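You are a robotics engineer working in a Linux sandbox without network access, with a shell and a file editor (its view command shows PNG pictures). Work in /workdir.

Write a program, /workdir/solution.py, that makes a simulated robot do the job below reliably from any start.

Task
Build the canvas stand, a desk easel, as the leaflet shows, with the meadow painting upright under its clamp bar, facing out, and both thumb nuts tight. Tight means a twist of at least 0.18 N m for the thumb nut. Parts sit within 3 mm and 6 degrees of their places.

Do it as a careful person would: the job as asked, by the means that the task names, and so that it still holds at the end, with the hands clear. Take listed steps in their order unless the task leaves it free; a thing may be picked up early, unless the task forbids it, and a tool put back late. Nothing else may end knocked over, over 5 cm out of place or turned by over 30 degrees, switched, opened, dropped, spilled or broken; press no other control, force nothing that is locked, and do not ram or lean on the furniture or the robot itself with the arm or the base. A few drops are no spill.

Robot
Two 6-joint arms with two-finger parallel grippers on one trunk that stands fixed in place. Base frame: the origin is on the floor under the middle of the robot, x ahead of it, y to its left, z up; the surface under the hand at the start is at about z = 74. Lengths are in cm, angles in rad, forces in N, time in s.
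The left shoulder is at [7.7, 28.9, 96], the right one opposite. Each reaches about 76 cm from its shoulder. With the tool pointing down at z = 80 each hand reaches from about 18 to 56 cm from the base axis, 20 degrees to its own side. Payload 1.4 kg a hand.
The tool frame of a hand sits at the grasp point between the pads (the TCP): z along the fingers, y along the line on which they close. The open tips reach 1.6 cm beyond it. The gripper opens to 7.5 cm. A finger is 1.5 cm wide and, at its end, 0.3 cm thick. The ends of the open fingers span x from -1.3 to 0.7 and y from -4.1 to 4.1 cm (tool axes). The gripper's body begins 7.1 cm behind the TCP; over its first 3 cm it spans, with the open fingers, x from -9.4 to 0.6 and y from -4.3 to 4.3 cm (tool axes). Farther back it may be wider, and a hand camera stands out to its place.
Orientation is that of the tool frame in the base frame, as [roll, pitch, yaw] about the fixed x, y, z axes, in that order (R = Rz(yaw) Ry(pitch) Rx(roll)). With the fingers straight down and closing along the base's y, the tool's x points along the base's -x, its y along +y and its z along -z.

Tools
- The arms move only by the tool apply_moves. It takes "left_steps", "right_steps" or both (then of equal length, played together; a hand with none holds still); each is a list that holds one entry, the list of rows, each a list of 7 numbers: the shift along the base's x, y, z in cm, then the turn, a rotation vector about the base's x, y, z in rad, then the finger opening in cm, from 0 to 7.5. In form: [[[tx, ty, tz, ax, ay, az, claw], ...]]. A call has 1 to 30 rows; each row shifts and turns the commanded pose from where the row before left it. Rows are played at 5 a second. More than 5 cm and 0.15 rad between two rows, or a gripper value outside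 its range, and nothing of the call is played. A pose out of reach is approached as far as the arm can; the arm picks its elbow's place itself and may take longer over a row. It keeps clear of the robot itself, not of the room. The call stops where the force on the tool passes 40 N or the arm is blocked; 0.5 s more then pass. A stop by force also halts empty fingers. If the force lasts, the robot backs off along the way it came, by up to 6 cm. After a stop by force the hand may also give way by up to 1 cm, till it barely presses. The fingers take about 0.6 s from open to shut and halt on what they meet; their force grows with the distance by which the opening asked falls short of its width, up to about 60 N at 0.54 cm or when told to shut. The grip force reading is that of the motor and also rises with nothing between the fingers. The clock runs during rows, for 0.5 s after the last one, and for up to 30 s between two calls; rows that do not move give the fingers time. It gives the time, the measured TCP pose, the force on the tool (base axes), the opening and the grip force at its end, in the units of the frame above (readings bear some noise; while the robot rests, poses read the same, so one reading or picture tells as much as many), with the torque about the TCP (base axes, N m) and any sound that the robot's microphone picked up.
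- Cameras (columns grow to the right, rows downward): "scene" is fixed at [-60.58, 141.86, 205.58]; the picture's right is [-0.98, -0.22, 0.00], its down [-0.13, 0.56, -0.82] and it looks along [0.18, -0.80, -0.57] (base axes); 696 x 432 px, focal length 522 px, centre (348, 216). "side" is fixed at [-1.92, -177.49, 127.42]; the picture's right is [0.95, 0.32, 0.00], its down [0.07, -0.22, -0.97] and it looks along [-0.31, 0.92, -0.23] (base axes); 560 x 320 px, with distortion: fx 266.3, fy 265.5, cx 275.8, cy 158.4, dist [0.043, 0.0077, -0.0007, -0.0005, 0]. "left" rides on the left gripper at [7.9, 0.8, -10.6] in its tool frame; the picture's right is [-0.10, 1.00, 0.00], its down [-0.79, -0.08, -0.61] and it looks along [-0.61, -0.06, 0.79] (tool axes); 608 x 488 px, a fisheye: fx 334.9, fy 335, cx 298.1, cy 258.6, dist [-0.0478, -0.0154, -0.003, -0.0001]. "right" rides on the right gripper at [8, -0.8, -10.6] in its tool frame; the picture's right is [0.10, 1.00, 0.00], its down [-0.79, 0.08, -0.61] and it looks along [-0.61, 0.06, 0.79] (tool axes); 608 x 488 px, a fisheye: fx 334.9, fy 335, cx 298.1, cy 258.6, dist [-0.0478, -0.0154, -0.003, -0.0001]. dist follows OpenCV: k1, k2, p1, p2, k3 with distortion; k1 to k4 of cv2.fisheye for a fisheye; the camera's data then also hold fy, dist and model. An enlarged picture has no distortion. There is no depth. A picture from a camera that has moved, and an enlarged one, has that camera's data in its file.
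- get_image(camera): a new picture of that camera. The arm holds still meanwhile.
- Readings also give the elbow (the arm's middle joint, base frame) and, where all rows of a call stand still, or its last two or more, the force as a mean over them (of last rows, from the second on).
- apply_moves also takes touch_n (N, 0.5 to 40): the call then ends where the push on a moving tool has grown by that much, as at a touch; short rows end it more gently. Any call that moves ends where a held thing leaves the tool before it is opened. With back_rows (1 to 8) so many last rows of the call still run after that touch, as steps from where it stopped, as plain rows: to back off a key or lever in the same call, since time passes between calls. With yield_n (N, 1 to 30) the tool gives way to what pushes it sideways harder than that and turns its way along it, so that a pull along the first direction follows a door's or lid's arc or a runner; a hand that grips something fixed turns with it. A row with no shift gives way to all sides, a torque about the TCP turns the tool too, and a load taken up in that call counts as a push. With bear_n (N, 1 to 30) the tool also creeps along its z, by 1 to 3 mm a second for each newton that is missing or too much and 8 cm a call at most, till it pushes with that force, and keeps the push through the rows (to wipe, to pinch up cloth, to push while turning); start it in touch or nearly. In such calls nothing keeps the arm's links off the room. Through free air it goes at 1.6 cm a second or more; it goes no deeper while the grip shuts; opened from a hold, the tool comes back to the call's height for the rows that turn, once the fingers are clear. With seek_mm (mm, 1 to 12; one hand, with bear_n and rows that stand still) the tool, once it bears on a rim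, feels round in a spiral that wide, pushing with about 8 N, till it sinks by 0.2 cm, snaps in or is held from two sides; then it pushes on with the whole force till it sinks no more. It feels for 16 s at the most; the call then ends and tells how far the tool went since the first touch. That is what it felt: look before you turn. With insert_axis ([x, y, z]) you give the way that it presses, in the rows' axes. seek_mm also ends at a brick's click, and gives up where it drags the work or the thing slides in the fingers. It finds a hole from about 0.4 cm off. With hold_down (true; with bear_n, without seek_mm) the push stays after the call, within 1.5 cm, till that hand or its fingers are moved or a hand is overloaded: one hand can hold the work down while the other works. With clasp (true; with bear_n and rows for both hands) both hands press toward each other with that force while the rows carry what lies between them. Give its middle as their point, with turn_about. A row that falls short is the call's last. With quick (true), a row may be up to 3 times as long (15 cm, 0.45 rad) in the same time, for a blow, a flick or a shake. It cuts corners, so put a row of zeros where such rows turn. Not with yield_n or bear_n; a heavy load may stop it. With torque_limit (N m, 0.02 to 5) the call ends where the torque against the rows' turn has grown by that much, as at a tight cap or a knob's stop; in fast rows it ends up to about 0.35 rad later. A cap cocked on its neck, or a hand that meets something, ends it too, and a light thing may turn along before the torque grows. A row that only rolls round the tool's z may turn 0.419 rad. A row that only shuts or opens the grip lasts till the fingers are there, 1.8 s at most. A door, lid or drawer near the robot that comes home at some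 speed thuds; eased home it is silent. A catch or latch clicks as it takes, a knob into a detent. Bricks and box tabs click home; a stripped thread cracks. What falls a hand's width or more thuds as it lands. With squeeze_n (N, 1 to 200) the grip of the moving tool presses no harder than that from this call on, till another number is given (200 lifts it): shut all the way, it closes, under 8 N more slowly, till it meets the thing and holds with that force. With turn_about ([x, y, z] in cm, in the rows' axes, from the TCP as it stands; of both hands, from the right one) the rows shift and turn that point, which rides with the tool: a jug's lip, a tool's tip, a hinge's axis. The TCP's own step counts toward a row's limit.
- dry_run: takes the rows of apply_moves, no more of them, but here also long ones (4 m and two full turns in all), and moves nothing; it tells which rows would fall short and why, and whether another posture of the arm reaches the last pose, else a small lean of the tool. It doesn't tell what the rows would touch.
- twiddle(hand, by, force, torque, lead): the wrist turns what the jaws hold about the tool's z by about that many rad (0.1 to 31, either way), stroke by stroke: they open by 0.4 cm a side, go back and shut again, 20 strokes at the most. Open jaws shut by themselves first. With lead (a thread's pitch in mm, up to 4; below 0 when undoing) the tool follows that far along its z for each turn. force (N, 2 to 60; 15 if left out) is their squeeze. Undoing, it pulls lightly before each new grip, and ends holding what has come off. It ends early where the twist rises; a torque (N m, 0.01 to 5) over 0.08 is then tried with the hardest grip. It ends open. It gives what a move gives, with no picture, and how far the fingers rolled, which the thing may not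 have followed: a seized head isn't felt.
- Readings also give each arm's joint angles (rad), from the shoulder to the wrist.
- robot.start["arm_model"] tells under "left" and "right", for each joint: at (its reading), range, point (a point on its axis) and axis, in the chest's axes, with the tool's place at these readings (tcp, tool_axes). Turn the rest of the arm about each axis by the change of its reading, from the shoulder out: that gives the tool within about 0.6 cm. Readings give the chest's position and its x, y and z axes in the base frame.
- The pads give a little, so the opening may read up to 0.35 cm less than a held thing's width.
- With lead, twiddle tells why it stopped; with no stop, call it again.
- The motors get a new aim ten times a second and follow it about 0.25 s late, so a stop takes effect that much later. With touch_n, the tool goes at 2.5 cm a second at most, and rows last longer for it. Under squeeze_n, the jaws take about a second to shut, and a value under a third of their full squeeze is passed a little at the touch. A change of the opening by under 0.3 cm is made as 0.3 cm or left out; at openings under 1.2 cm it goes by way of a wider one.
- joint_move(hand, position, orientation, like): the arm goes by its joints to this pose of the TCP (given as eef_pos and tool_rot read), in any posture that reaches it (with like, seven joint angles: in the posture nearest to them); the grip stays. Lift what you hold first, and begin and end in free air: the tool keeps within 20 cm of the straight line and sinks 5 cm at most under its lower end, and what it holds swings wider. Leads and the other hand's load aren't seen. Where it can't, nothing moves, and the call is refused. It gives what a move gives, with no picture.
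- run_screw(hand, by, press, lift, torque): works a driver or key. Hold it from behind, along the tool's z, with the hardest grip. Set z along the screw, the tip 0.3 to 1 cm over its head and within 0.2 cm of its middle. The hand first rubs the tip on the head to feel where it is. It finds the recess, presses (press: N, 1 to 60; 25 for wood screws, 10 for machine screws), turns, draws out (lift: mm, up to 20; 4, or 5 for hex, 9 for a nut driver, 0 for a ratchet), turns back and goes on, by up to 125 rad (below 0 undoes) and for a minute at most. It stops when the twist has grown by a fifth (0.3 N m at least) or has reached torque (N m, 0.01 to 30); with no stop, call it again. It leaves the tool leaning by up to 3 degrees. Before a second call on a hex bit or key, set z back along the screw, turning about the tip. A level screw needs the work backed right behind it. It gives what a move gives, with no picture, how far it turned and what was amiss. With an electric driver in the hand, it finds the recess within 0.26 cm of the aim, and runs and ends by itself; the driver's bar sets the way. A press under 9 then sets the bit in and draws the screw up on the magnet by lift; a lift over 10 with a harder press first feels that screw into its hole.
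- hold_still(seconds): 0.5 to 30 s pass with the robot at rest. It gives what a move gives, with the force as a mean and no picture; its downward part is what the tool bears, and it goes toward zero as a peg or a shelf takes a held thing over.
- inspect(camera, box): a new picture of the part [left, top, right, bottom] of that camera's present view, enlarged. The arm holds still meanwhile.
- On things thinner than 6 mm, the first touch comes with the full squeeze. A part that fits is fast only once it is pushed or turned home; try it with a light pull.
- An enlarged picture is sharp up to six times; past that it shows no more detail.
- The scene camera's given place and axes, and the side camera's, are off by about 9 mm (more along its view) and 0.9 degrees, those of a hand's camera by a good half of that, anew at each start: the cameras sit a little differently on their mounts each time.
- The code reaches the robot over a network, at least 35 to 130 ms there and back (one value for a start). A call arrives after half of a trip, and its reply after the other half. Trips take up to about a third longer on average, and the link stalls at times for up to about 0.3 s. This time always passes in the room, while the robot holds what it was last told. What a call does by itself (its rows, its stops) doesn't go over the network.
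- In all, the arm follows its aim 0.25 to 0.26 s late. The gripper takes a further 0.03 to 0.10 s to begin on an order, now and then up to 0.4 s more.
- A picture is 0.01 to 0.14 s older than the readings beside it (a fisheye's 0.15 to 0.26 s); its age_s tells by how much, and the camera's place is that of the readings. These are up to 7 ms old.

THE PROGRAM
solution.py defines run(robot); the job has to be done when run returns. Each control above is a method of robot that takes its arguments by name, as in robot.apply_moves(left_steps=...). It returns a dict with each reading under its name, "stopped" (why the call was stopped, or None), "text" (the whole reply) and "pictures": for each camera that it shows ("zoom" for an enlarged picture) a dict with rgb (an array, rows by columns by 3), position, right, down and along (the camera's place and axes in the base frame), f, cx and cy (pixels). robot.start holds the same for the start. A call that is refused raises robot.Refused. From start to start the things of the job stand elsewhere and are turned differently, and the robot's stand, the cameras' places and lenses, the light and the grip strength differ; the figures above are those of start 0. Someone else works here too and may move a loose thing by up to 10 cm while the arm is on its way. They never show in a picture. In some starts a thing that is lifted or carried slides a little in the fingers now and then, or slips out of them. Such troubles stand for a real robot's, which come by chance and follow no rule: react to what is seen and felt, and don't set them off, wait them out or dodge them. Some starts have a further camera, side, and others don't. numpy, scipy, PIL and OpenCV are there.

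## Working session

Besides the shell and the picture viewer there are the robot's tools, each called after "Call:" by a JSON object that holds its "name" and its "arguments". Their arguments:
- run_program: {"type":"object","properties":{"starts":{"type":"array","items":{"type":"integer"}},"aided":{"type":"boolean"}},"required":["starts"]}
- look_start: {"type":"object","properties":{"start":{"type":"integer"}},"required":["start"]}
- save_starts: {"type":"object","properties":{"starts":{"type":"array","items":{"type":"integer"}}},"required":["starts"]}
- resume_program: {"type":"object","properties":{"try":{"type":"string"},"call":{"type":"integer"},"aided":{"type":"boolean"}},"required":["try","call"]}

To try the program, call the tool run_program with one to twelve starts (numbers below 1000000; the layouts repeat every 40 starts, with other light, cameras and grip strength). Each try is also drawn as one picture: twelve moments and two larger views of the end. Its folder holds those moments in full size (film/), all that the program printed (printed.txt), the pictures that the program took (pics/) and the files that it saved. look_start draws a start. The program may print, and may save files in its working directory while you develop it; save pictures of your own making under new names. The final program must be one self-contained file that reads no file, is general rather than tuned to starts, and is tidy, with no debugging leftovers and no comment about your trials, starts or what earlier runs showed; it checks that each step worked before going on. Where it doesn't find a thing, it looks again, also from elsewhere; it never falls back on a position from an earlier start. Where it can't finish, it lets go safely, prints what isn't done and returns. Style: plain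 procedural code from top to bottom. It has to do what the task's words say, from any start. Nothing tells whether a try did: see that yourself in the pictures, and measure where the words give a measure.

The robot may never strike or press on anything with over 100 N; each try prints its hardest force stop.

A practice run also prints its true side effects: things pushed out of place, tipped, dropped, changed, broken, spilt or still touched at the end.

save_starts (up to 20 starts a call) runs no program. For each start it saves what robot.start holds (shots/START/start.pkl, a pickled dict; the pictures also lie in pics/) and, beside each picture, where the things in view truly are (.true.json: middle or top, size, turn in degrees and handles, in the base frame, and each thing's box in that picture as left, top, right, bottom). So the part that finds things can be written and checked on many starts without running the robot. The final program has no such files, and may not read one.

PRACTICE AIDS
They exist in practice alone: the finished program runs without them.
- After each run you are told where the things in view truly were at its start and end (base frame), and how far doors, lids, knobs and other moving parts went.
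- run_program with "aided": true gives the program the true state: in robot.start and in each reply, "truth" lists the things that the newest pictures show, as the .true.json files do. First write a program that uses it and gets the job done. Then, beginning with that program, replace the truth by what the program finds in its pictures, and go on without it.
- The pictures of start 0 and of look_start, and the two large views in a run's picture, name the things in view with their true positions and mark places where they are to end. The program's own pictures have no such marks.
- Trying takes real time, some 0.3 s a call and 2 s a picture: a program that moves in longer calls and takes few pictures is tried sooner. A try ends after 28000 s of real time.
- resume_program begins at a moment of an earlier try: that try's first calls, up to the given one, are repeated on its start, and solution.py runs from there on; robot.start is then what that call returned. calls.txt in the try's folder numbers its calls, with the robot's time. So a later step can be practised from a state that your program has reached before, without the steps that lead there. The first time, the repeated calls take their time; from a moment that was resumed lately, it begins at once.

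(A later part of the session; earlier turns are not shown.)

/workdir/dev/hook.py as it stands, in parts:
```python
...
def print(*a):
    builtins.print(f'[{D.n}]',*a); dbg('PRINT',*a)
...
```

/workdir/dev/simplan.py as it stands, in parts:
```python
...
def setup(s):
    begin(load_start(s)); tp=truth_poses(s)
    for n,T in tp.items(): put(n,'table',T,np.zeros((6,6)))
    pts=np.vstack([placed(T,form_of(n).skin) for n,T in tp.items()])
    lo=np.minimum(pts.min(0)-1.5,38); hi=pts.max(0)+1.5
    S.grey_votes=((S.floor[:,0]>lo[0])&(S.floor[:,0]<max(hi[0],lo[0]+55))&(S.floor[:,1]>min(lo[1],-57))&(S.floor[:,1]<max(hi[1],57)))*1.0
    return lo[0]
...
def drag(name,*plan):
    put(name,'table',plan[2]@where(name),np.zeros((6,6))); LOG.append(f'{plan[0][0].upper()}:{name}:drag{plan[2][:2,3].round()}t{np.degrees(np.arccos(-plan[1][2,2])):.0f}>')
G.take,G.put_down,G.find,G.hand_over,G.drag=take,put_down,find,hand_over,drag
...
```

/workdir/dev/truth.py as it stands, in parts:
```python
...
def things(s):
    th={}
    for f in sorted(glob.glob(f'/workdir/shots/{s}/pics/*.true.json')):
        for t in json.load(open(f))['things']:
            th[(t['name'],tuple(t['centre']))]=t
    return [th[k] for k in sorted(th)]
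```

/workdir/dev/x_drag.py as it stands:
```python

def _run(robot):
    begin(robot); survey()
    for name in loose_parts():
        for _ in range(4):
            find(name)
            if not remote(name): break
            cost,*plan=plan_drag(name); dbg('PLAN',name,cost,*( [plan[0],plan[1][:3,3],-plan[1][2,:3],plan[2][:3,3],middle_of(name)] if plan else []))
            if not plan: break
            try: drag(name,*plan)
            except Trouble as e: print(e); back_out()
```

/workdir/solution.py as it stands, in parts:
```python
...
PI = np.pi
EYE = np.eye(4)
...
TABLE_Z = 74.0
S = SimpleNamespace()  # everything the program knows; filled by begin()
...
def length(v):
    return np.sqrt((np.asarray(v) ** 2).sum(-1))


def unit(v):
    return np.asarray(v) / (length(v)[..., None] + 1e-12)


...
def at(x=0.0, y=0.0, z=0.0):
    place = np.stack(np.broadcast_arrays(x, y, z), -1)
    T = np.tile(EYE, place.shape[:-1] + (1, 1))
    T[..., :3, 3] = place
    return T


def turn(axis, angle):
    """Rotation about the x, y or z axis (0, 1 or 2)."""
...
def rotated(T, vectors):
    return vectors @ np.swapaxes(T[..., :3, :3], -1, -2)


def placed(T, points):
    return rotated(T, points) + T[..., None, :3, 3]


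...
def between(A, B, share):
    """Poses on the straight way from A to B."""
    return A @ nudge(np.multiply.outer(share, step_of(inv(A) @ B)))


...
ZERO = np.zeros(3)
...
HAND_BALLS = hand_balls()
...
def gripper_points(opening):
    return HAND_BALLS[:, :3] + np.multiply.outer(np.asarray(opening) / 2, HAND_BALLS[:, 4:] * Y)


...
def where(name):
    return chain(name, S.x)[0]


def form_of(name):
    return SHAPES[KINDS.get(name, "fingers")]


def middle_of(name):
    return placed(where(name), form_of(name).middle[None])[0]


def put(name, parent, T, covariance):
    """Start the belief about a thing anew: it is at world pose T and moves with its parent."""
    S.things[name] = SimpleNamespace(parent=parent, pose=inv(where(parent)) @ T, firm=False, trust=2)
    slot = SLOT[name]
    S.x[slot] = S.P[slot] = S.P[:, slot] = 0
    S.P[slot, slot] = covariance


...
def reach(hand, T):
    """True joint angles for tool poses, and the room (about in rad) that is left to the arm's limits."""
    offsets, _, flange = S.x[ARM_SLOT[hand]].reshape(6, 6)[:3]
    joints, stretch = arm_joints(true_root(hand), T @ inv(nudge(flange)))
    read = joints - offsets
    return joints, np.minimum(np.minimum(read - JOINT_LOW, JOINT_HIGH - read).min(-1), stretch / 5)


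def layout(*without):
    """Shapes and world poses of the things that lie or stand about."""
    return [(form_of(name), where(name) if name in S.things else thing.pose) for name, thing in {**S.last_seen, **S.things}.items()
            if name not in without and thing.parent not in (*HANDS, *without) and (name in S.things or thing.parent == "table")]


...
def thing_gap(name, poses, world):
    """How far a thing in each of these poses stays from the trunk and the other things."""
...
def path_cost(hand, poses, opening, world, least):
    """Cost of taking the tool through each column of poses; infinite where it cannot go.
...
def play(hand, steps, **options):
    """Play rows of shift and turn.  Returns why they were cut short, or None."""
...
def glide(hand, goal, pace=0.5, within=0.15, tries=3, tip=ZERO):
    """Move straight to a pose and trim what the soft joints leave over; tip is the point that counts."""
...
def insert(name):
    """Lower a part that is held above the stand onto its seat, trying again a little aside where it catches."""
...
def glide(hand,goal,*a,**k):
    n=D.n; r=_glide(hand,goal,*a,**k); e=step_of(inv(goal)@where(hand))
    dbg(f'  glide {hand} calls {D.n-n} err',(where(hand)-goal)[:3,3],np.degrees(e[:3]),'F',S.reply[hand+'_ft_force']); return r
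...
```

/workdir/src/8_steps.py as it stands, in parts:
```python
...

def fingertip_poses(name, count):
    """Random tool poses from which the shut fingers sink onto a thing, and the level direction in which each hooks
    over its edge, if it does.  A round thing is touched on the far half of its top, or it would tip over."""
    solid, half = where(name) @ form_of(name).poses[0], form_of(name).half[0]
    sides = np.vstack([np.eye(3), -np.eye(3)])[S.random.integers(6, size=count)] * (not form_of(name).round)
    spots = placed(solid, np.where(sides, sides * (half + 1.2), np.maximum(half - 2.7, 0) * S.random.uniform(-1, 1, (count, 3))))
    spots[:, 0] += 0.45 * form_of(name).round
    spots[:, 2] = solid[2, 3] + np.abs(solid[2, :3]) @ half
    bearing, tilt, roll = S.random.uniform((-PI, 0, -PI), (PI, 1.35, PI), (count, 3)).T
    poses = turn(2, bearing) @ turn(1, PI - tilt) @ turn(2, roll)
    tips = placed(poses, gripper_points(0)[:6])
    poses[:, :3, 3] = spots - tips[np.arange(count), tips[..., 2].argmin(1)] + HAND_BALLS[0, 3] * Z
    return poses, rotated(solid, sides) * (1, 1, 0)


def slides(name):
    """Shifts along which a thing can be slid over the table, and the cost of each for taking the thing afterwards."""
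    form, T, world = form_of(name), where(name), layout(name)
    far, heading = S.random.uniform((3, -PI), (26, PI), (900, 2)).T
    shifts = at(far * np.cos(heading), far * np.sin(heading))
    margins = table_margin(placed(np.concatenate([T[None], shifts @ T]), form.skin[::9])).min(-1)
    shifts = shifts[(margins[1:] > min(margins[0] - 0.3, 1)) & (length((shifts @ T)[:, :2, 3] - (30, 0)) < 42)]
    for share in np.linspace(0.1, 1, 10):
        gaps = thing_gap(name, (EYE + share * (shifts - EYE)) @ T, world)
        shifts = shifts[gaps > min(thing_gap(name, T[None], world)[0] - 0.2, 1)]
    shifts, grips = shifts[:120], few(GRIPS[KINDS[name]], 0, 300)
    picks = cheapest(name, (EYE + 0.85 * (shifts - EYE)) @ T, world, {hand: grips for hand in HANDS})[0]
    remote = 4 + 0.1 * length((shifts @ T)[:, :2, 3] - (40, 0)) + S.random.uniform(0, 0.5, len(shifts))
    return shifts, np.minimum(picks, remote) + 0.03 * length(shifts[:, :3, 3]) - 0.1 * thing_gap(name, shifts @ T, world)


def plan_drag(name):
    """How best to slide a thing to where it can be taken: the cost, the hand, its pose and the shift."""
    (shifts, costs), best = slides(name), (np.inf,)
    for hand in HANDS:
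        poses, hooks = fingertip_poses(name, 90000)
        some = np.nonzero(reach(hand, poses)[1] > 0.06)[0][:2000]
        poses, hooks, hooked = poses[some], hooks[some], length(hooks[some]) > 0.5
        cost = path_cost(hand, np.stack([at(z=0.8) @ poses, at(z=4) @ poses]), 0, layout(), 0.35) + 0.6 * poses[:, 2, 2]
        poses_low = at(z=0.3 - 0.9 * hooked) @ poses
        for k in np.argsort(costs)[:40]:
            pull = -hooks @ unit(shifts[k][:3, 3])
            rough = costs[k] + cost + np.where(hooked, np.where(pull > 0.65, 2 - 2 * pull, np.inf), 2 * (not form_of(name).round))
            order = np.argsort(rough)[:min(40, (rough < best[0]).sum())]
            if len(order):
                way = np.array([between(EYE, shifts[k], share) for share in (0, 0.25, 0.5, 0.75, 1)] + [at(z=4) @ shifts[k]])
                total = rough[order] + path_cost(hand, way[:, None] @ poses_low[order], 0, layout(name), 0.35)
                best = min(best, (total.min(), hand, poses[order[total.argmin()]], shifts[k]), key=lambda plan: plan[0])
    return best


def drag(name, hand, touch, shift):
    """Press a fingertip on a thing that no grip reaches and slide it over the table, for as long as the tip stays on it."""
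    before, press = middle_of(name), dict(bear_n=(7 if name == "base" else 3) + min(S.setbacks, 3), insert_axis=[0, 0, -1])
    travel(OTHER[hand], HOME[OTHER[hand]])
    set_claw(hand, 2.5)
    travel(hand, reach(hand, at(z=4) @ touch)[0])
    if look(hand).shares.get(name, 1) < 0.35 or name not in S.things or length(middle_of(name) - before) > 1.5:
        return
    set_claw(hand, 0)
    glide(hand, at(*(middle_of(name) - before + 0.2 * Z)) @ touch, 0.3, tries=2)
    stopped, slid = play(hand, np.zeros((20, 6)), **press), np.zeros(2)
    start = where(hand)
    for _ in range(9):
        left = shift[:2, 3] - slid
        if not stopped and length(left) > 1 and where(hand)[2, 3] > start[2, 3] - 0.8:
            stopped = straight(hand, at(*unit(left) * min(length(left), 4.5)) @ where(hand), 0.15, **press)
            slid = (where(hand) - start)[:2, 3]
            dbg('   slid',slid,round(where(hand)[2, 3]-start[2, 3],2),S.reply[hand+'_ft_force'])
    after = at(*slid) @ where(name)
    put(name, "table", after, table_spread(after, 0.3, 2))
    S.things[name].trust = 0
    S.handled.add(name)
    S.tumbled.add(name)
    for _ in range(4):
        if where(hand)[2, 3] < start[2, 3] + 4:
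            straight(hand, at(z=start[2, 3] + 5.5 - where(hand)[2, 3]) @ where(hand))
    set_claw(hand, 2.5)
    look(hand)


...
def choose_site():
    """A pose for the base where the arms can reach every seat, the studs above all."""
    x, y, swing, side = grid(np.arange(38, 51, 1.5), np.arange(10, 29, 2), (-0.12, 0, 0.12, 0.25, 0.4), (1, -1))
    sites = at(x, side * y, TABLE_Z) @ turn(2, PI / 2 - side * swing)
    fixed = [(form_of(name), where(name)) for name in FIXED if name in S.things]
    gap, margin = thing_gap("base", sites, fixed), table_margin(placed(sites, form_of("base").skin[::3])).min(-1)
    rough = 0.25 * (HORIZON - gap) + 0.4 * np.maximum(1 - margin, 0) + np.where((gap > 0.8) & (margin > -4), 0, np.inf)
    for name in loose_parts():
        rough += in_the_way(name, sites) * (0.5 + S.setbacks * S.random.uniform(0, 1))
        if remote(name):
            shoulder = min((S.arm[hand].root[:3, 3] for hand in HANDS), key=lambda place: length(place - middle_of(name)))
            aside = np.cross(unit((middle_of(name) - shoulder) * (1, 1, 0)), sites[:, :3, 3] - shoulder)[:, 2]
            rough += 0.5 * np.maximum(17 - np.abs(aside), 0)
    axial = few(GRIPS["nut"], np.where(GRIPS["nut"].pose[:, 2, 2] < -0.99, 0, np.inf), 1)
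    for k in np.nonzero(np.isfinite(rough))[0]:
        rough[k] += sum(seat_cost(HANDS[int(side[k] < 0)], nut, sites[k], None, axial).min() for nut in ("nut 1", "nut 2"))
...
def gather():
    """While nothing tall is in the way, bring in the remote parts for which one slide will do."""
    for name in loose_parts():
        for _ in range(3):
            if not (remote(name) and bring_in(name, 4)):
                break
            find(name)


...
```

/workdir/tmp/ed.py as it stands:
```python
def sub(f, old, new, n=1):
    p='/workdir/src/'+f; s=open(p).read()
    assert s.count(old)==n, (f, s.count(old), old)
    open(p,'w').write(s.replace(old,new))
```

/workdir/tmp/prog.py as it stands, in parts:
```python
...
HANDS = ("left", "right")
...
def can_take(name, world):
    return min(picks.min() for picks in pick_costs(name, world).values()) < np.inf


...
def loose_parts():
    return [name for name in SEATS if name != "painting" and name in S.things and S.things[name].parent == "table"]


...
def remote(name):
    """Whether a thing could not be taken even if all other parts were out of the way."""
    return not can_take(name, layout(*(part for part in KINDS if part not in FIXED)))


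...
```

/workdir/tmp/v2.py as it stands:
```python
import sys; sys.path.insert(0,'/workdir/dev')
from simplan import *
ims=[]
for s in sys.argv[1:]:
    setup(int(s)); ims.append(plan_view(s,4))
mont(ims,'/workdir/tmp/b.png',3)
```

```bash
cd /workdir && grep -E "PLAN|slid|PRINT|STOPPED" runs/029_*/dbg.txt | cut -c6-220; python3 tmp/g1.py | grep 029
```

```text
029_start1/dbg.txt:[  32   87.2] PLAN ledge 0.8728295815084708 left [23.87 14.27 77.02] [0.02 0.2  0.98] [ 3.13 13.73  0.  ] [24.06 25.84 75.04]
029_start1/dbg.txt:[  40  112.7]    slid [1.18 3.85] 0.05 [0.6, -1.4, 8.5]
029_start1/dbg.txt:[  41  116.3]    slid [1.95 7.9 ] 0.1 [1.3, -5.0, 5.7]
029_start1/dbg.txt:[  42  119.8]    slid [ 2.81 12.64] 0.15 [0.6, -2.4, 3.7]
029_start1/dbg.txt:[  43  121.2]    slid [ 3.2  13.89] 0.26 [0.2, -1.0, -0.2]
029_start14/dbg.txt:[  32   87.0] PLAN nut 2 1.4748606532126756 right [69.78 -2.44 76.64] [ 0.07 -0.74  0.67] [ -5.86 -12.64   0.  ] [70.16 -1.86 74.67]
029_start14/dbg.txt:[  41  115.0]    slid [-0.8  -2.96] -1.34 [-1.6, 0.5, 7.8]
029_start14/dbg.txt:[  48  128.7] PLAN nut 2 6.704838275145508 right [69.8  -3.45 77.91] [0.48 0.66 0.58] [-3.6  -1.21  0.  ] [70.31 -3.37 75.3 ]
029_start14/dbg.txt:[  57  163.2]    slid [-2.26 -0.58] 0.13 [1.4, 0.3, 6.2]
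029_start14/dbg.txt:[  58  166.2]    slid [-3.51 -0.99] 0.21 [2.0, 1.0, 5.7]
029_start14/dbg.txt:[  65  176.0] PLAN nut 2 1.5259590829784258 left [69.77 -2.66 77.74] [0.1  0.82 0.56] [-11.01  14.4    0.  ] [70.37 -3.37 75.3 ]
029_start14/dbg.txt:[  73  209.2]    slid [-1.78  3.24] -1.39 [5.4, -2.7, 6.3]
029_start16/dbg.txt:[  32   82.3] PLAN head rail inf
029_start21/dbg.txt:[  32   84.5] PLAN back rail 1.5748611159863728 left [66.44  2.05 77.07] [0.38 0.69 0.62] [-2.91  6.3   0.  ] [67.54  5.74 74.84]
029_start21/dbg.txt:[  41  112.7]    slid [-0.82  2.94] 0.01 [-0.2, -4.1, 6.2]
029_start21/dbg.txt:[  42  116.7]    slid [-2.44  6.36] 0.24 [1.4, -2.4, 7.0]
029_start25/dbg.txt:[  32   87.3] PLAN nut 1 1.0162173133752463 right [69.25 -0.76 76.68] [ 0.35 -0.71  0.61] [-5.76  1.98  0.  ] [69.73 -0.48 74.68]
029_start25/dbg.txt:[  40  116.2]    slid [-2.88  1.92] -0.71 [2.7, 1.2, 6.5]
029_start25/dbg.txt:[  41  120.2]    slid [-5.48  1.98] -0.92 [7.7, 2.5, 7.1]
029_start6/dbg.txt:[  32   83.8] PLAN clamp bar inf
029_start1 32 ledge l down in tool axes [-0.04  0.23  0.97] hand [ 2.4 13.2  0. ] thing [21.9 25.5 75. ] [-1.3 12.   0. ] 3
029_start14 32 nut 2 r down in tool axes [ 0.07 -0.79  0.61] hand [-0.8 -3.  -1.3] thing [69.8 -1.2 75. ] [-0.2 -1.2  0.3] 3
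029_start14 48 nut 2 r down in tool axes [0.47 0.72 0.51] hand [-3.5 -1.1  0.3] thing [69.7 -2.4 75.3] [-1.7 -0.5  0. ] 3
029_start14 65 nut 2 l down in tool axes [0.07 0.84 0.54] hand [-1.9  3.2 -1.4] thing [69.7 -2.5 75.4] [-0.7  0.2 -0.7] 3
029_start21 32 back rail l down in tool axes [0.38 0.74 0.55] hand [-2.8  6.5  0. ] thing [68.7  6.7 75. ] [-2.4  5.7 -0.1] 3
029_start25 32 nut 1 r down in tool axes [ 0.34 -0.75  0.56] hand [-5.5  2.1 -0.9] thing [69.6 -0.9 75. ] [-4.8  0.   0. ] 3
```

```bash
cd /workdir && python3 - <<'EOF'
import sys; sys.path.insert(0,'tmp')
from ed import sub
sub('8_steps.py','''    over its edge, if it does.  A round thing is touched on the far half of its top, or it would tip over."""
''','''    over its edge, if it does."""
''')
sub('8_steps.py','''    spots[:, 0] += 0.45 * form_of(name).round
''','')
sub('8_steps.py','''    """Press a fingertip on a thing that no grip reaches and slide it over the table, for as long as the tip stays on it."""
    before, press = middle_of(name), dict(bear_n=(7 if name == "base" else 3) + min(S.setbacks, 3), insert_axis=[0, 0, -1])
''','''    """Press a fingertip on a thing that no grip reaches and slide it over the table, for as long as the tip stays on it.
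    A round thing is touched behind its middle, or it would tip over."""
    before, way = middle_of(name), unit(shift[:3, 3])
    press = dict(bear_n=(7 if name == "base" else 2) + min(S.setbacks, 3), insert_axis=[0, 0, -1])
''')
sub('8_steps.py','''    glide(hand, at(*(middle_of(name) - before + 0.2 * Z)) @ touch, 0.3, tries=2)
    stopped, slid = play(hand, np.zeros((20, 6)), **press), np.zeros(2)
    start = where(hand)
''','''    glide(hand, at(*(middle_of(name) - before + 0.1 * Z - 0.4 * way * form_of(name).round)) @ touch, 0.3, tries=2)
    stopped, slid = play(hand, np.tile(np.r_[0.1 * way, ZERO], (15, 1)), **press), np.zeros(2)
    start = where(hand)
''')
sub('8_steps.py','''    return shifts, np.minimum(picks, remote) + 0.03 * length(shifts[:, :3, 3]) - 0.1 * thing_gap(name, shifts @ T, world)
''','''    risk = (0.1 if form.round else 0.03) * length(shifts[:, :3, 3])
    return shifts, np.minimum(picks, remote) + risk - 0.1 * thing_gap(name, shifts @ T, world)
''')
EOF
bash dev/build.sh dev/x_drag.py; sed -i 's/^def _run/LIMIT=600\ndef _run/' solution.py
```

```text
(no output)
```

Call:
{"name": "run_program", "arguments": {"starts": [14,25,54,65], "aided": true}}

```text
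start 14: the program ran to its end; ended at 129 s after 48 calls; force stops 0; side effects: none; picture: runs/030_start14/film.png
truly, at the start (base frame, cm): easel base middle [51.2, -4.4, 77.2], turned -90.0 degrees; easel upright middle [43.8, 11.7, 74.6], turned -94.0 degrees; easel upright middle [41.4, 18.6, 74.6], turned -82.0 degrees; easel ledge middle [46.9, 44.3, 75.0], turned 151.0 degrees; back rail middle [35.9, -16.4, 74.9], turned -98.0 degrees; clamp bar middle [50.6, -27.4, 75.0], turned 180.0 degrees; head rail middle [45.5, -46.0, 74.6], turned -158.0 degrees; poppy meadow painting middle [69.5, -23.1, 81.3], turned -88.0 degrees; small brush cup middle [38.4, 32.4, 76.1], turned -20.0 degrees; thumb nut middle [69.5, -1.2, 74.7], turned -109.0 degrees; thumb nut middle [30.8, 5.3, 74.7], turned 15.0 degrees; canvas rest middle [69.5, -23.1, 75.4], turned -88.0 degrees
truly, at the end (base frame, cm): easel base middle [51.2, -4.4, 77.2], turned -90.0 degrees; easel upright middle [43.8, 11.7, 74.6], turned -94.0 degrees; easel upright middle [41.4, 18.6, 74.6], turned -82.0 degrees; easel ledge middle [46.9, 44.3, 75.0], turned 151.0 degrees; back rail middle [35.9, -16.4, 74.9], turned -98.0 degrees; clamp bar middle [50.6, -27.4, 75.0], turned 180.0 degrees; head rail middle [45.5, -46.0, 74.6], turned -158.0 degrees; poppy meadow painting middle [69.5, -23.1, 81.3], turned -88.0 degrees; small brush cup middle [38.4, 32.4, 76.1], turned -20.0 degrees; thumb nut middle [62.0, -4.3, 74.7], turned -114.0 degrees; thumb nut middle [30.8, 5.3, 74.7], turned 15.0 degrees; canvas rest middle [69.5, -23.1, 75.4], turned -88.0 degrees; leaflet middle [76.8, 27.1, 87.3], turned -100.0 degrees
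calls 48 clock 129.3 real 152

start 25: the program ran to its end; ended at 132 s after 49 calls; force stops 0; side effects: none; picture: runs/030_start25/film.png
truly, at the start (base frame, cm): easel base middle [47.1, -2.7, 77.2], turned -91.0 degrees; easel upright middle [47.5, 13.8, 74.6], turned -91.0 degrees; easel upright middle [43.8, 18.8, 74.6], turned -85.0 degrees; easel ledge middle [41.7, 31.9, 75.0], turned 27.0 degrees; back rail middle [32.0, -36.8, 74.9], turned -153.0 degrees; clamp bar middle [41.9, -22.0, 75.0], turned 10.0 degrees; head rail middle [26.9, -16.9, 74.6], turned 84.0 degrees; poppy meadow painting middle [61.3, -23.8, 81.3], turned -93.0 degrees; small brush cup middle [36.1, 44.5, 76.1], turned 19.0 degrees; thumb nut middle [32.6, 10.0, 74.7], turned 107.0 degrees; thumb nut middle [69.3, -1.1, 74.7], turned -2.0 degrees; canvas rest middle [61.3, -23.8, 75.4], turned -93.0 degrees
truly, at the end (base frame, cm): easel base middle [47.0, -2.7, 77.2], turned -91.0 degrees; easel upright middle [47.5, 13.8, 74.6], turned -91.0 degrees; easel upright middle [43.8, 18.8, 74.6], turned -85.0 degrees; easel ledge middle [41.7, 31.9, 75.0], turned 27.0 degrees; back rail middle [32.0, -36.8, 74.9], turned -153.0 degrees; clamp bar middle [41.9, -22.0, 75.0], turned 10.0 degrees; head rail middle [26.9, -16.9, 74.6], turned 84.0 degrees; poppy meadow painting middle [61.3, -23.8, 81.3], turned -93.0 degrees; small brush cup middle [36.1, 44.5, 76.1], turned 19.0 degrees; thumb nut middle [32.6, 10.0, 74.7], turned 107.0 degrees; thumb nut middle [60.7, -1.4, 74.7], turned 10.0 degrees; canvas rest middle [61.3, -23.8, 75.4], turned -93.0 degrees; leaflet middle [74.0, 29.8, 87.3], turned -89.0 degrees
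calls 49 clock 131.7 real 158

start 54: the program ran to its end; ended at 144 s after 54 calls; force stops 0; side effects: none; picture: runs/030_start54/film.png
truly, at the start (base frame, cm): easel base middle [51.2, -4.4, 77.2], turned -90.0 degrees; easel upright middle [43.8, 11.7, 74.6], turned -94.0 degrees; easel upright middle [41.4, 18.6, 74.6], turned -82.0 degrees; easel ledge middle [46.9, 44.3, 75.0], turned 151.0 degrees; back rail middle [35.9, -16.4, 74.9], turned -98.0 degrees; clamp bar middle [50.6, -27.4, 75.0], turned 180.0 degrees; head rail middle [45.5, -46.0, 74.6], turned -158.0 degrees; poppy meadow painting middle [69.5, -23.1, 81.3], turned -88.0 degrees; small brush cup middle [38.4, 32.4, 76.1], turned -20.0 degrees; thumb nut middle [69.5, -1.2, 74.7], turned -109.0 degrees; thumb nut middle [30.8, 5.3, 74.7], turned 15.0 degrees
truly, at the end (base frame, cm): easel base middle [51.1, -4.4, 77.2], turned -90.0 degrees; easel upright middle [43.8, 11.7, 74.6], turned -94.0 degrees; easel upright middle [41.4, 18.6, 74.6], turned -82.0 degrees; easel ledge middle [46.9, 44.3, 75.0], turned 151.0 degrees; back rail middle [35.9, -16.4, 74.9], turned -98.0 degrees; clamp bar middle [50.6, -27.4, 75.0], turned 180.0 degrees; head rail middle [45.5, -46.0, 74.6], turned -158.0 degrees; poppy meadow painting middle [69.5, -23.1, 81.3], turned -88.0 degrees; small brush cup middle [38.4, 32.4, 76.1], turned -20.0 degrees; thumb nut middle [66.4, -1.5, 75.3], turned -92.0 degrees; thumb nut middle [30.8, 5.3, 74.7], turned 15.0 degrees; canvas rest middle [69.5, -23.1, 75.4], turned -88.0 degrees; leaflet middle [76.8, 27.1, 87.3], turned -100.0 degrees
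calls 54 clock 143.6 real 166

start 65: the program ran to its end; ended at 124 s after 48 calls; force stops 0; side effects: none; picture: runs/030_start65/film.png
truly, at the start (base frame, cm): easel base middle [47.1, -2.7, 77.2], turned -91.0 degrees; easel upright middle [47.5, 13.8, 74.6], turned -91.0 degrees; easel upright middle [43.8, 18.8, 74.6], turned -85.0 degrees; easel ledge middle [41.7, 31.9, 75.0], turned 27.0 degrees; back rail middle [32.0, -36.8, 74.9], turned -153.0 degrees; clamp bar middle [41.9, -22.0, 75.0], turned 10.0 degrees; head rail middle [26.9, -16.9, 74.6], turned 84.0 degrees; poppy meadow painting middle [61.3, -23.8, 81.3], turned -93.0 degrees; small brush cup middle [36.1, 44.5, 76.1], turned 19.0 degrees; thumb nut middle [32.6, 10.0, 74.7], turned 107.0 degrees; thumb nut middle [69.3, -1.1, 74.7], turned -2.0 degrees; canvas rest middle [61.3, -23.8, 75.4], turned -93.0 degrees; leaflet middle [74.0, 29.8, 87.3], turned -89.0 degrees
truly, at the end (base frame, cm): easel base middle [47.1, -2.7, 77.2], turned -91.0 degrees; easel upright middle [47.5, 13.8, 74.6], turned -91.0 degrees; easel upright middle [43.8, 18.8, 74.6], turned -85.0 degrees; easel ledge middle [41.7, 31.9, 75.0], turned 27.0 degrees; back rail middle [32.0, -36.8, 74.9], turned -153.0 degrees; clamp bar middle [41.9, -22.0, 75.0], turned 10.0 degrees; head rail middle [26.9, -16.9, 74.6], turned 84.0 degrees; poppy meadow painting middle [61.3, -23.8, 81.3], turned -93.0 degrees; small brush cup middle [36.1, 44.5, 76.1], turned 19.0 degrees; thumb nut middle [32.6, 10.0, 74.7], turned 107.0 degrees; thumb nut middle [68.7, -1.7, 74.7], turned -2.0 degrees; canvas rest middle [61.3, -23.8, 75.4], turned -93.0 degrees; leaflet middle [74.0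, 29.8, 87.3], turned -89.0 degrees
calls 48 clock 123.7 real 145
```

```bash
cd /workdir && grep -E "PLAN|slid|PRINT|STOPPED" runs/030_*/dbg.txt | cut -c6-220; python3 tmp/g1.py | grep 030
```

```text
030_start14/dbg.txt:[  32   87.2] PLAN nut 2 1.8277143484188259 right [69.56 -1.7  76.73] [0.52 0.61 0.61] [-5.13 -1.99  0.  ] [70.38 -1.31 74.68]
030_start14/dbg.txt:[  40  113.2]    slid [-3.38 -1.26] -0.15 [4.9, 1.7, 6.3]
030_start14/dbg.txt:[  41  116.4]    slid [-5.11 -1.95] -0.25 [3.3, -0.5, 5.5]
030_start25/dbg.txt:[  32   88.0] PLAN nut 1 1.4779474820477327 right [68.73 -2.61 76.7 ] [ 0.18 -0.72  0.67] [-6.59  2.53  0.  ] [69.57 -2.15 74.68]
030_start25/dbg.txt:[  41  114.7]    slid [-3.33  1.9 ] -0.61 [3.9, 0.1, 6.3]
030_start25/dbg.txt:[  42  118.5]    slid [-6.41  2.64] -0.45 [6.5, 1.4, 6.0]
030_start54/dbg.txt:[  32   84.7] PLAN nut 2 1.796215019593081 right [69.38 -1.7  76.72] [0.54 0.6  0.59] [-5.72 -1.03  0.  ] [70.22 -1.32 74.67]
030_start54/dbg.txt:[  40  111.2]    slid [-3.88 -0.48] -0.25 [1.2, 0.8, 6.9]
030_start54/dbg.txt:[  41  114.3]    slid [-6.24 -1.01] -0.71 [2.7, 1.0, 4.8]
030_start65/dbg.txt:[  32   85.6] PLAN nut 1 1.32257741655132 right [69.3  -1.05 76.65] [ 0.41 -0.71  0.57] [-3.29  4.02  0.  ] [70.24 -0.7  74.67]
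030_start65/dbg.txt:[  41  110.2]    slid [-2.6  3. ] -1.37 [-6.9, -6.5, 9.0]
030_start14 32 nut 2 r down in tool axes [0.51 0.7  0.5 ] hand [-5.2 -2.  -0.3] thing [69.9 -1.2 75. ] [-4.9 -2.1 -0.1] 2
030_start25 32 nut 1 r down in tool axes [ 0.17 -0.79  0.6 ] hand [-6.5  2.6 -0.6] thing [69.5 -0.8 75. ] [-6.5  0.7 -0.1] 2
030_start54 32 nut 2 r down in tool axes [0.53 0.69 0.49] hand [-6.3 -1.1 -0.8] thing [69.8 -1.2 74.9] [-3.4 -0.3  0.4] 2
030_start65 32 nut 1 r down in tool axes [ 0.4  -0.75  0.52] hand [-2.6  3.1 -1.3] thing [69.2 -0.7 75. ] [-0.5 -1.  -0.3] 2
```

```bash
cd /workdir && cat > tmp/g2.py <<'EOF'
import sys; sys.path.insert(0,'/workdir/dev')
from simplan import *
for s in range(40):
    setup(s); out=[]
    for n in ['base']+loose_parts():
        if remote(n):
            out.append((n,middle_of(n)[:2].round(1).tolist(),round(min(length((middle_of(n)-S.arm[h].root[:3,3])[:2]) for h in HANDS),1),'even alone' if not can_take(n,[]) else 'painting'))
    if out: print(s,out)
EOF
python3 tmp/g2.py
```

```text
1 [('ledge', [21.9, 25.5], np.float64(16.5), 'even alone')]
6 [('clamp bar', [76.7, -14.3], np.float64(72.4), 'even alone')]
8 [('ledge', [65.0, 39.6], np.float64(59.8), 'even alone')]
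14 [('nut 2', [69.5, -1.2], np.float64(69.7), 'even alone')]
15 [('base', [69.0, 0.8], np.float64(69.4), 'even alone')]
16 [('head rail', [73.9, -34.8], np.float64(68.1), 'even alone')]
21 [('back rail', [68.4, 7.0], np.float64(66.5), 'painting')]
24 [('head rail', [65.2, -24.6], np.float64(59.5), 'even alone')]
25 [('nut 2', [69.3, -1.1], np.float64(69.6), 'even alone')]
35 [('nut 2', [72.0, -6.1], np.float64(70.2), 'even alone')]
```

```bash
cd /workdir && python3 - <<'EOF'
import sys,re; sys.path.insert(0,'tmp')
from ed import sub
s=open('src/8_steps.py').read()
a=s.index('def fingertip_poses'); b=s.index('def slides')
s=s[:a]+'''def fingertip_poses(name, count):
    """Random tool poses from which the shut fingers can slide a thing, and for each the way that it drives the thing.
    The fingers hook over an edge or, driving it no way in particular, press on its top; a round thing, which either
    would tip over, gets their straight flank."""
    form = form_of(name)
    solid, half = where(name) @ form.poses[0], form.half[0]
    bearing, tilt, roll = S.random.uniform((-PI, 0, -PI), (PI, 1.35, PI), (count, 3)).T
    poses = turn(2, bearing) @ turn(1, PI - tilt) @ turn(2, roll)
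    if form.round:
        poses = poses[np.abs(poses[:, 2, 0]) < 0.25]
        drives = poses[:, :3, 0] * (1, 1, 0)
        spots = solid[:3, 3] - (half[0] + 1.5) * drives + 1.2 * poses[:, :3, 2]
        spots[:, 2] = TABLE_Z + 0.9
    else:
        sides = np.vstack([np.eye(3), -np.eye(3)])[S.random.integers(6, size=count)]
        drives = -rotated(solid, sides) * (1, 1, 0)
        spots = placed(solid, np.where(sides, sides * (half + 1.2), np.maximum(half - 2.7, 0) * S.random.uniform(-1, 1, (count, 3))))
        spots[:, 2] = solid[2, 3] + np.abs(solid[2, :3]) @ half
    tips = placed(poses, gripper_points(0)[:6])
    poses[:, :3, 3] = spots - tips.mean(1)
    poses[:, 2, 3] = spots[:, 2] - tips[..., 2].min(1) + HAND_BALLS[0, 3]
    return poses, drives


'''+s[b:]
a=s.index('        poses, hooks = fingertip_poses'); b=s.index('    return best\n\n\ndef drag')
s=s[:a]+'''        poses, drives = fingertip_poses(name, 90000)
        some = np.nonzero(reach(hand, poses)[1] > 0.06)[0][:2000]
        poses, drives, driven = poses[some], drives[some], length(drives[some]) > 0.5
        cost = path_cost(hand, np.stack([at(z=0.8) @ poses, at(z=4) @ poses]), 0, layout(), 0.35) + 0.6 * poses[:, 2, 2]
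        for k in np.argsort(costs)[:60]:
            askew = (1 - unit(drives) @ unit(shifts[k][:3, 3])) * (14 if form_of(name).round else 2)
            rough = costs[k] + cost + np.where(driven, np.where(askew < 0.7, askew, np.inf), 2)
            order = np.argsort(rough)[:min(40, (rough < best[0]).sum())]
            if len(order):
                way = np.array([between(EYE, shifts[k], share) for share in (0, 0.25, 0.5, 0.75, 1)] + [at(z=4) @ shifts[k]])
                total = rough[order] + path_cost(hand, way[:, None] @ at(z=0.3 - 0.9 * driven[order]) @ poses[order], 0, layout(name), 0.35)
                best = min(best, (total.min(), hand, poses[order[total.argmin()]], shifts[k]), key=lambda plan: plan[0])
'''+s[b:]
open('src/8_steps.py','w').write(s)
sub('8_steps.py','''    """Press a fingertip on a thing that no grip reaches and slide it over the table, for as long as the tip stays on it.
    A round thing is touched behind its middle, or it would tip over."""
    before, way = middle_of(name), unit(shift[:3, 3])
    press = dict(bear_n=(7 if name == "base" else 2) + min(S.setbacks, 3), insert_axis=[0, 0, -1])
''','''    """Slide a thing that no grip reaches over the table with the fingertips, for as long as they do not drop off it."""
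    before, press = middle_of(name), dict(bear_n=(7 if name == "base" else 2) + min(S.setbacks, 3), insert_axis=[0, 0, -1])
''')
sub('8_steps.py','''    glide(hand, at(*(middle_of(name) - before + 0.1 * Z - 0.4 * way * form_of(name).round)) @ touch, 0.3, tries=2)
    stopped, slid = play(hand, np.tile(np.r_[0.1 * way, ZERO], (15, 1)), **press), np.zeros(2)
''','''    glide(hand, at(*(middle_of(name) - before + 0.1 * Z)) @ touch, 0.3, tries=2)
    stopped, slid = play(hand, np.tile(np.r_[0.06 * unit(shift[:3, 3]), ZERO], (15, 1)), **press), np.zeros(2)
''')
EOF
bash dev/build.sh dev/x_drag.py; sed -i 's/^def _run/LIMIT=700\ndef _run/' solution.py
cat > tmp/g3.py <<'EOF'
import sys; sys.path.insert(0,'/workdir/dev')
from simplan import *
for s,n in ((14,'nut 2'),(25,'nut 2'),(35,'nut 2'),(8,'ledge'),(15,'base'),(24,'head rail'),(6,'clamp bar'),(16,'head rail')):
    setup(s)
    if s in (6,16): del S.things['painting']
    for i in range(3):
        t=time.time(); cost,*plan=plan_drag(n)
        print(s,n,round(cost,2),*( [plan[0],plan[1][:3,3],-plan[1][2,:3],plan[2][:3,3],middle_of(n)] if plan else []),round(time.time()-t))
        if not plan: break
        put(n,'table',plan[2]@where(n),np.zeros((6,6)))
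        if not remote(n): break
EOF
python3 tmp/g3.py
```

```text
14 nut 2 2.16 right [69.922 -3.609 76.196] [ 0.241 -0.737  0.631] [-2.692  7.039  0.   ] [69.5 -1.2 74.7] 4
25 nut 2 2.1 left [70.374  1.158 76.016] [0.171 0.841 0.514] [-2.949 -4.726  0.   ] [69.3 -1.1 74.7] 3
35 nut 2 inf 2
8 ledge 7.88 left [64.559 51.038 76.909] [ 0.419 -0.491  0.764] [  2.954 -22.64    0.   ] [65.    39.6   75.031] 1
8 ledge 7.47 left [67.394 28.391 76.868] [ 0.581 -0.427  0.693] [ 1.272 -3.319  0.   ] [67.954 16.96  75.031] 2
8 ledge 7.43 left [68.727 25.308 76.831] [ 0.537 -0.513  0.67 ] [ 2.306 -7.569  0.   ] [69.226 13.64  75.031] 2
15 base 2.78 left [60.275  6.731 77.469] [0.677 0.108 0.728] [-8.414  1.35   0.   ] [69.     0.8   77.182] 2
24 head rail 0.9 right [ 64.352 -19.765  76.818] [-0.142  0.457  0.878] [-2.709 -1.441  0.   ] [ 65.2   -24.6    74.591] 2
6 clamp bar 7.56 right [ 74.209 -23.736  77.313] [0.375 0.694 0.615] [-8.002 11.971  0.   ] [ 76.7   -14.3    74.991] 2
6 clamp bar 6.67 right [ 66.519 -12.019  77.472] [0.446 0.524 0.726] [0.236 3.327 0.   ] [68.698 -2.329 74.991] 3
6 clamp bar 6.96 left [69.311 10.267 77.227] [-0.004  0.753  0.658] [-1.564 -3.638  0.   ] [68.934  0.998 74.991] 3
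16 head rail 1.77 right [ 74.435 -38.901  76.475] [0.591 0.606 0.533] [-17.738   4.743   0.   ] [ 73.9   -34.8    74.591] 2
```

```bash
cd /workdir && python3 - <<'EOF'
import sys,re; sys.path.insert(0,'tmp')
from ed import sub
s=open('src/8_steps.py').read()
a=s.index('def fingertip_poses'); b=s.index('def slides')
s=s[:a]+'''def fingertip_poses(name, count):
    """Random tool poses from which the shut fingers can slide a thing, and for each the way that it drives the thing.
    The fingers hook over an edge, push a round thing with their flank or, driving it no way in particular, press on its top."""
    form = form_of(name)
    solid, half = where(name) @ form.poses[0], form.half[0]
    bearing, tilt, roll = S.random.uniform((-PI, 0, -PI), (PI, 1.35, PI), (count, 3)).T
    poses = turn(2, bearing) @ turn(1, PI - tilt) @ turn(2, roll)
    sides = np.vstack([np.eye(3), -np.eye(3)])[S.random.integers(6, size=count)] * (not form.round)
    drives = -rotated(solid, sides) * (1, 1, 0)
    spots = placed(solid, np.where(sides, sides * (half + 1.2), np.maximum(half - 2.7, 0) * S.random.uniform(-1, 1, (count, 3))))
    spots[:, 2] = solid[2, 3] + np.abs(solid[2, :3]) @ half
    flank = form.round & (np.abs(poses[:, 2, 0]) < 0.35)
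    drives[flank] = unit(np.cross(poses[flank, :3, 1], poses[flank, :3, 2]) * (1, 1, 0))
    spots[flank] += 1.2 * poses[flank, :3, 2] - (half[0] + 1.5) * drives[flank]
    spots[flank, 2] = TABLE_Z + 0.9
    tips = placed(poses, gripper_points(0)[:6])
    poses[:, :3, 3] = spots - tips.mean(1)
    poses[:, 2, 3] = spots[:, 2] - tips[..., 2].min(1) + HAND_BALLS[0, 3]
    return poses, drives


'''+s[b:]
open('src/8_steps.py','w').write(s)
sub('8_steps.py','''unit(np.cross(poses[flank, :3, 1], poses[flank, :3, 2]) * (1, 1, 0))''','''unit(poses[flank, :3, 0] * (1, 1, 0))''')
sub('8_steps.py','''            askew = (1 - unit(drives) @ unit(shifts[k][:3, 3])) * (14 if form_of(name).round else 2)
''','''            askew = (1 - drives @ unit(shifts[k][:3, 3])) * (14 if form_of(name).round else 4)
''')
EOF
bash dev/build.sh dev/x_drag.py; python3 tmp/g3.py;  python3 tmp/v2.py 8 15 24 35 14 21; bash dev/simall.sh 6 8 15 16 24 35
```

```text
14 nut 2 2.31 right [69.733 -3.73  76.176] [ 0.109 -0.746  0.657] [-1.442  7.056  0.   ] [69.5 -1.2 74.7] 5
25 nut 2 2.1 left [70.394  1.193 76.016] [0.171 0.841 0.514] [-2.949 -4.726  0.   ] [69.3 -1.1 74.7] 4
35 nut 2 3.72 right [70.813 -5.72  76.733] [ 0.484 -0.641  0.595] [-3.779  0.309  0.   ] [72.  -6.1 74.7] 3
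8 ledge 7.92 left [64.559 51.038 76.909] [ 0.419 -0.491  0.764] [  2.954 -22.64    0.   ] [65.    39.6   75.031] 1
8 ledge 7.64 left [67.381 28.523 76.784] [ 0.525 -0.568  0.634] [  3.566 -10.551   0.   ] [67.954 16.96  75.031] 1
8 ledge 7.24 left [71.111 18.31  76.753] [ 0.481 -0.621  0.619] [ 0.562 -3.176  0.   ] [71.519  6.409 75.031] 2
15 base 2.78 left [60.275  6.731 77.469] [0.677 0.108 0.728] [-8.414  1.35   0.   ] [69.     0.8   77.182] 2
24 head rail 0.91 right [ 64.352 -19.765  76.818] [-0.142  0.457  0.878] [-2.709 -1.441  0.   ] [ 65.2   -24.6    74.591] 2
6 clamp bar 7.76 right [ 74.238 -23.898  77.257] [0.432 0.71  0.556] [-3.833 12.796  0.   ] [ 76.7   -14.3    74.991] 2
6 clamp bar 7.09 right [ 70.46  -11.138  77.308] [0.451 0.669 0.591] [0.236 3.327 0.   ] [72.867 -1.504 74.991] 3
6 clamp bar 7.31 left [73.47  11.514 77.258] [ 0.582 -0.624  0.522] [-1.257 -3.235  0.   ] [73.103  1.823 74.991] 3
16 head rail 1.78 right [ 74.435 -38.901  76.475] [0.591 0.606 0.533] [-17.738   4.743   0.   ] [ 73.9   -34.8    74.591] 2
6 edge 31 site [45.5 20. ] 83 L:up1> L:up2> L:base> L:base> L:ledge> L:ledge^ L:pt^^ R:clamp:drag[-22.12.]t65> R:nut1> 54s []
8 edge 28 site [42.5 16. ] 67 L:up1> L:up2> R:base> L:base> L:ledge:drag[-3.-25.]t38> L:ledge:drag[-7.-15.]t29> L:ledge^ R:pt^ 35s []
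15 edge 38 site [ 50. -28.] 97 L:base:drag[-8.1.]t39> R:back> R:clamp> R:head> R:base> L:up1^ L:up2^ L:ledge^^ R:back^ R:pt~4 R:clamp^ L:cup> 47s []
16 edge 35 site [ 42.5 -14. ] 90 R:back> L:base> L:up2^ L:ledge^ R:pt~1 R:head:drag[-19.3.]t58> L:nut2> 37s []
24 edge 21 site [ 44. -10.] 113 R:head:drag[-3.-2.]t33> R:nut2> L:base> R:base> L:up1^ R:up2^ R:back^ R:pt~1 35s []
35 edge 27 site [ 39.5 -20. ] 83 R:nut2:drag[-6.4.]t53> R:head> L:base> R:base> L:up1^ L:up2^ L:ledge^ R:pt^^ L:nut2> 47s []
```

View /workdir/tmp/b.png

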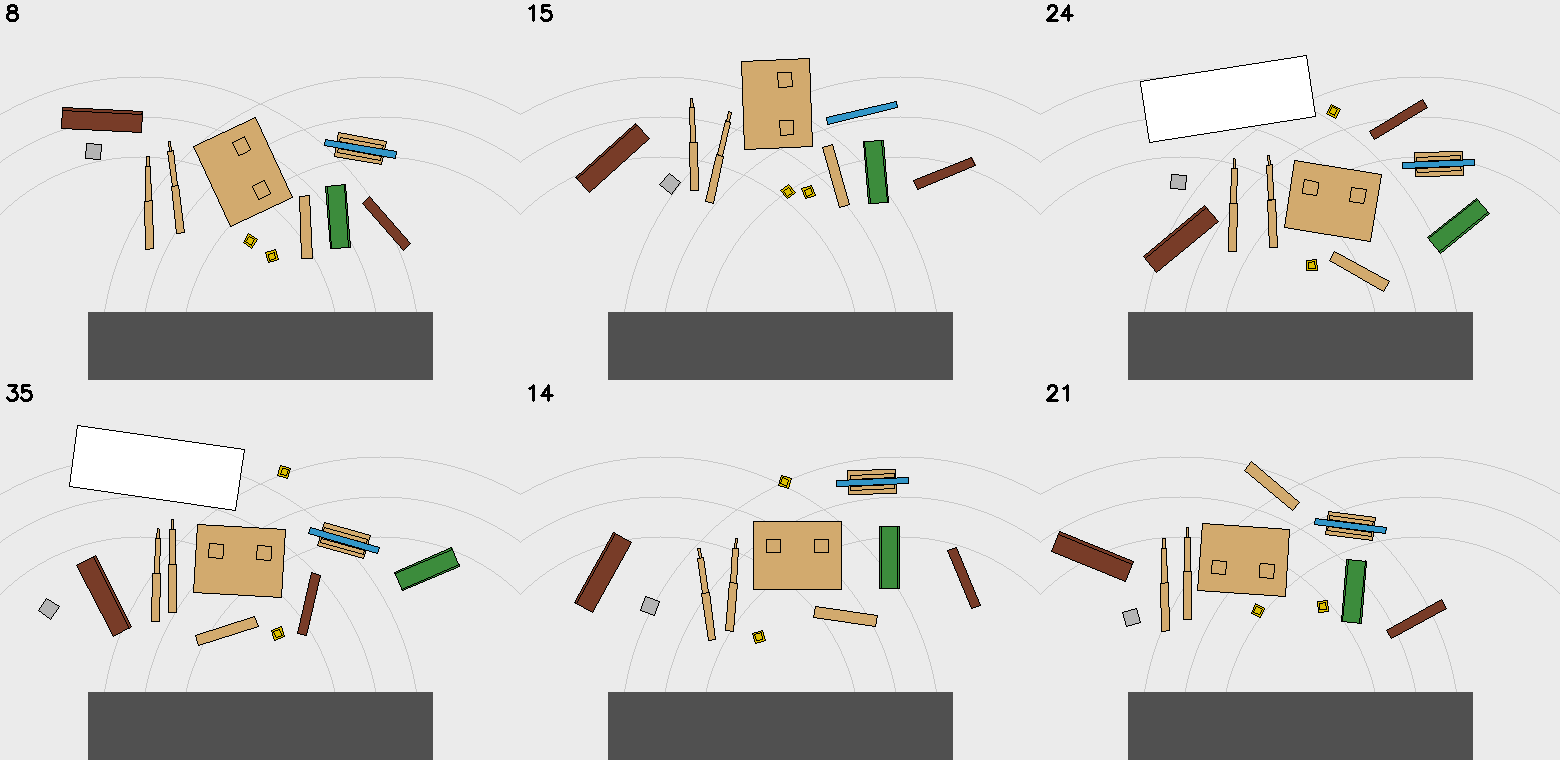

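```bash
cd /workdir && python3 - <<'EOF'
import sys,re; sys.path.insert(0,'tmp')
from ed import sub
sub('8_steps.py','''    for _ in range(9):
        left = shift[:2, 3] - slid''','''    for _ in range(3):
        left = shift[:2, 3] - slid''')
sub('8_steps.py','''    """Slide a thing that no grip reaches over the table with the fingertips, for as long as they do not drop off it."""''',
'''    """Slide a thing that no grip reaches a stretch of its way with the fingertips, unless they drop off it."""''')
EOF
sed -i "s/for name in loose_parts():/for name in ['base']+loose_parts():/" dev/x_drag.py
sed -i "s/put(name,'table',plan\[2\]@where(name)/put(name,'table',between(EYE,plan[2],min(1,13.5\/length(plan[2][:3,3])))@where(name)/" dev/simplan.py
bash dev/build.sh dev/x_drag.py; sed -i 's/^def _run/LIMIT=900\ndef _run/' solution.py
```

```text
(no output)
```

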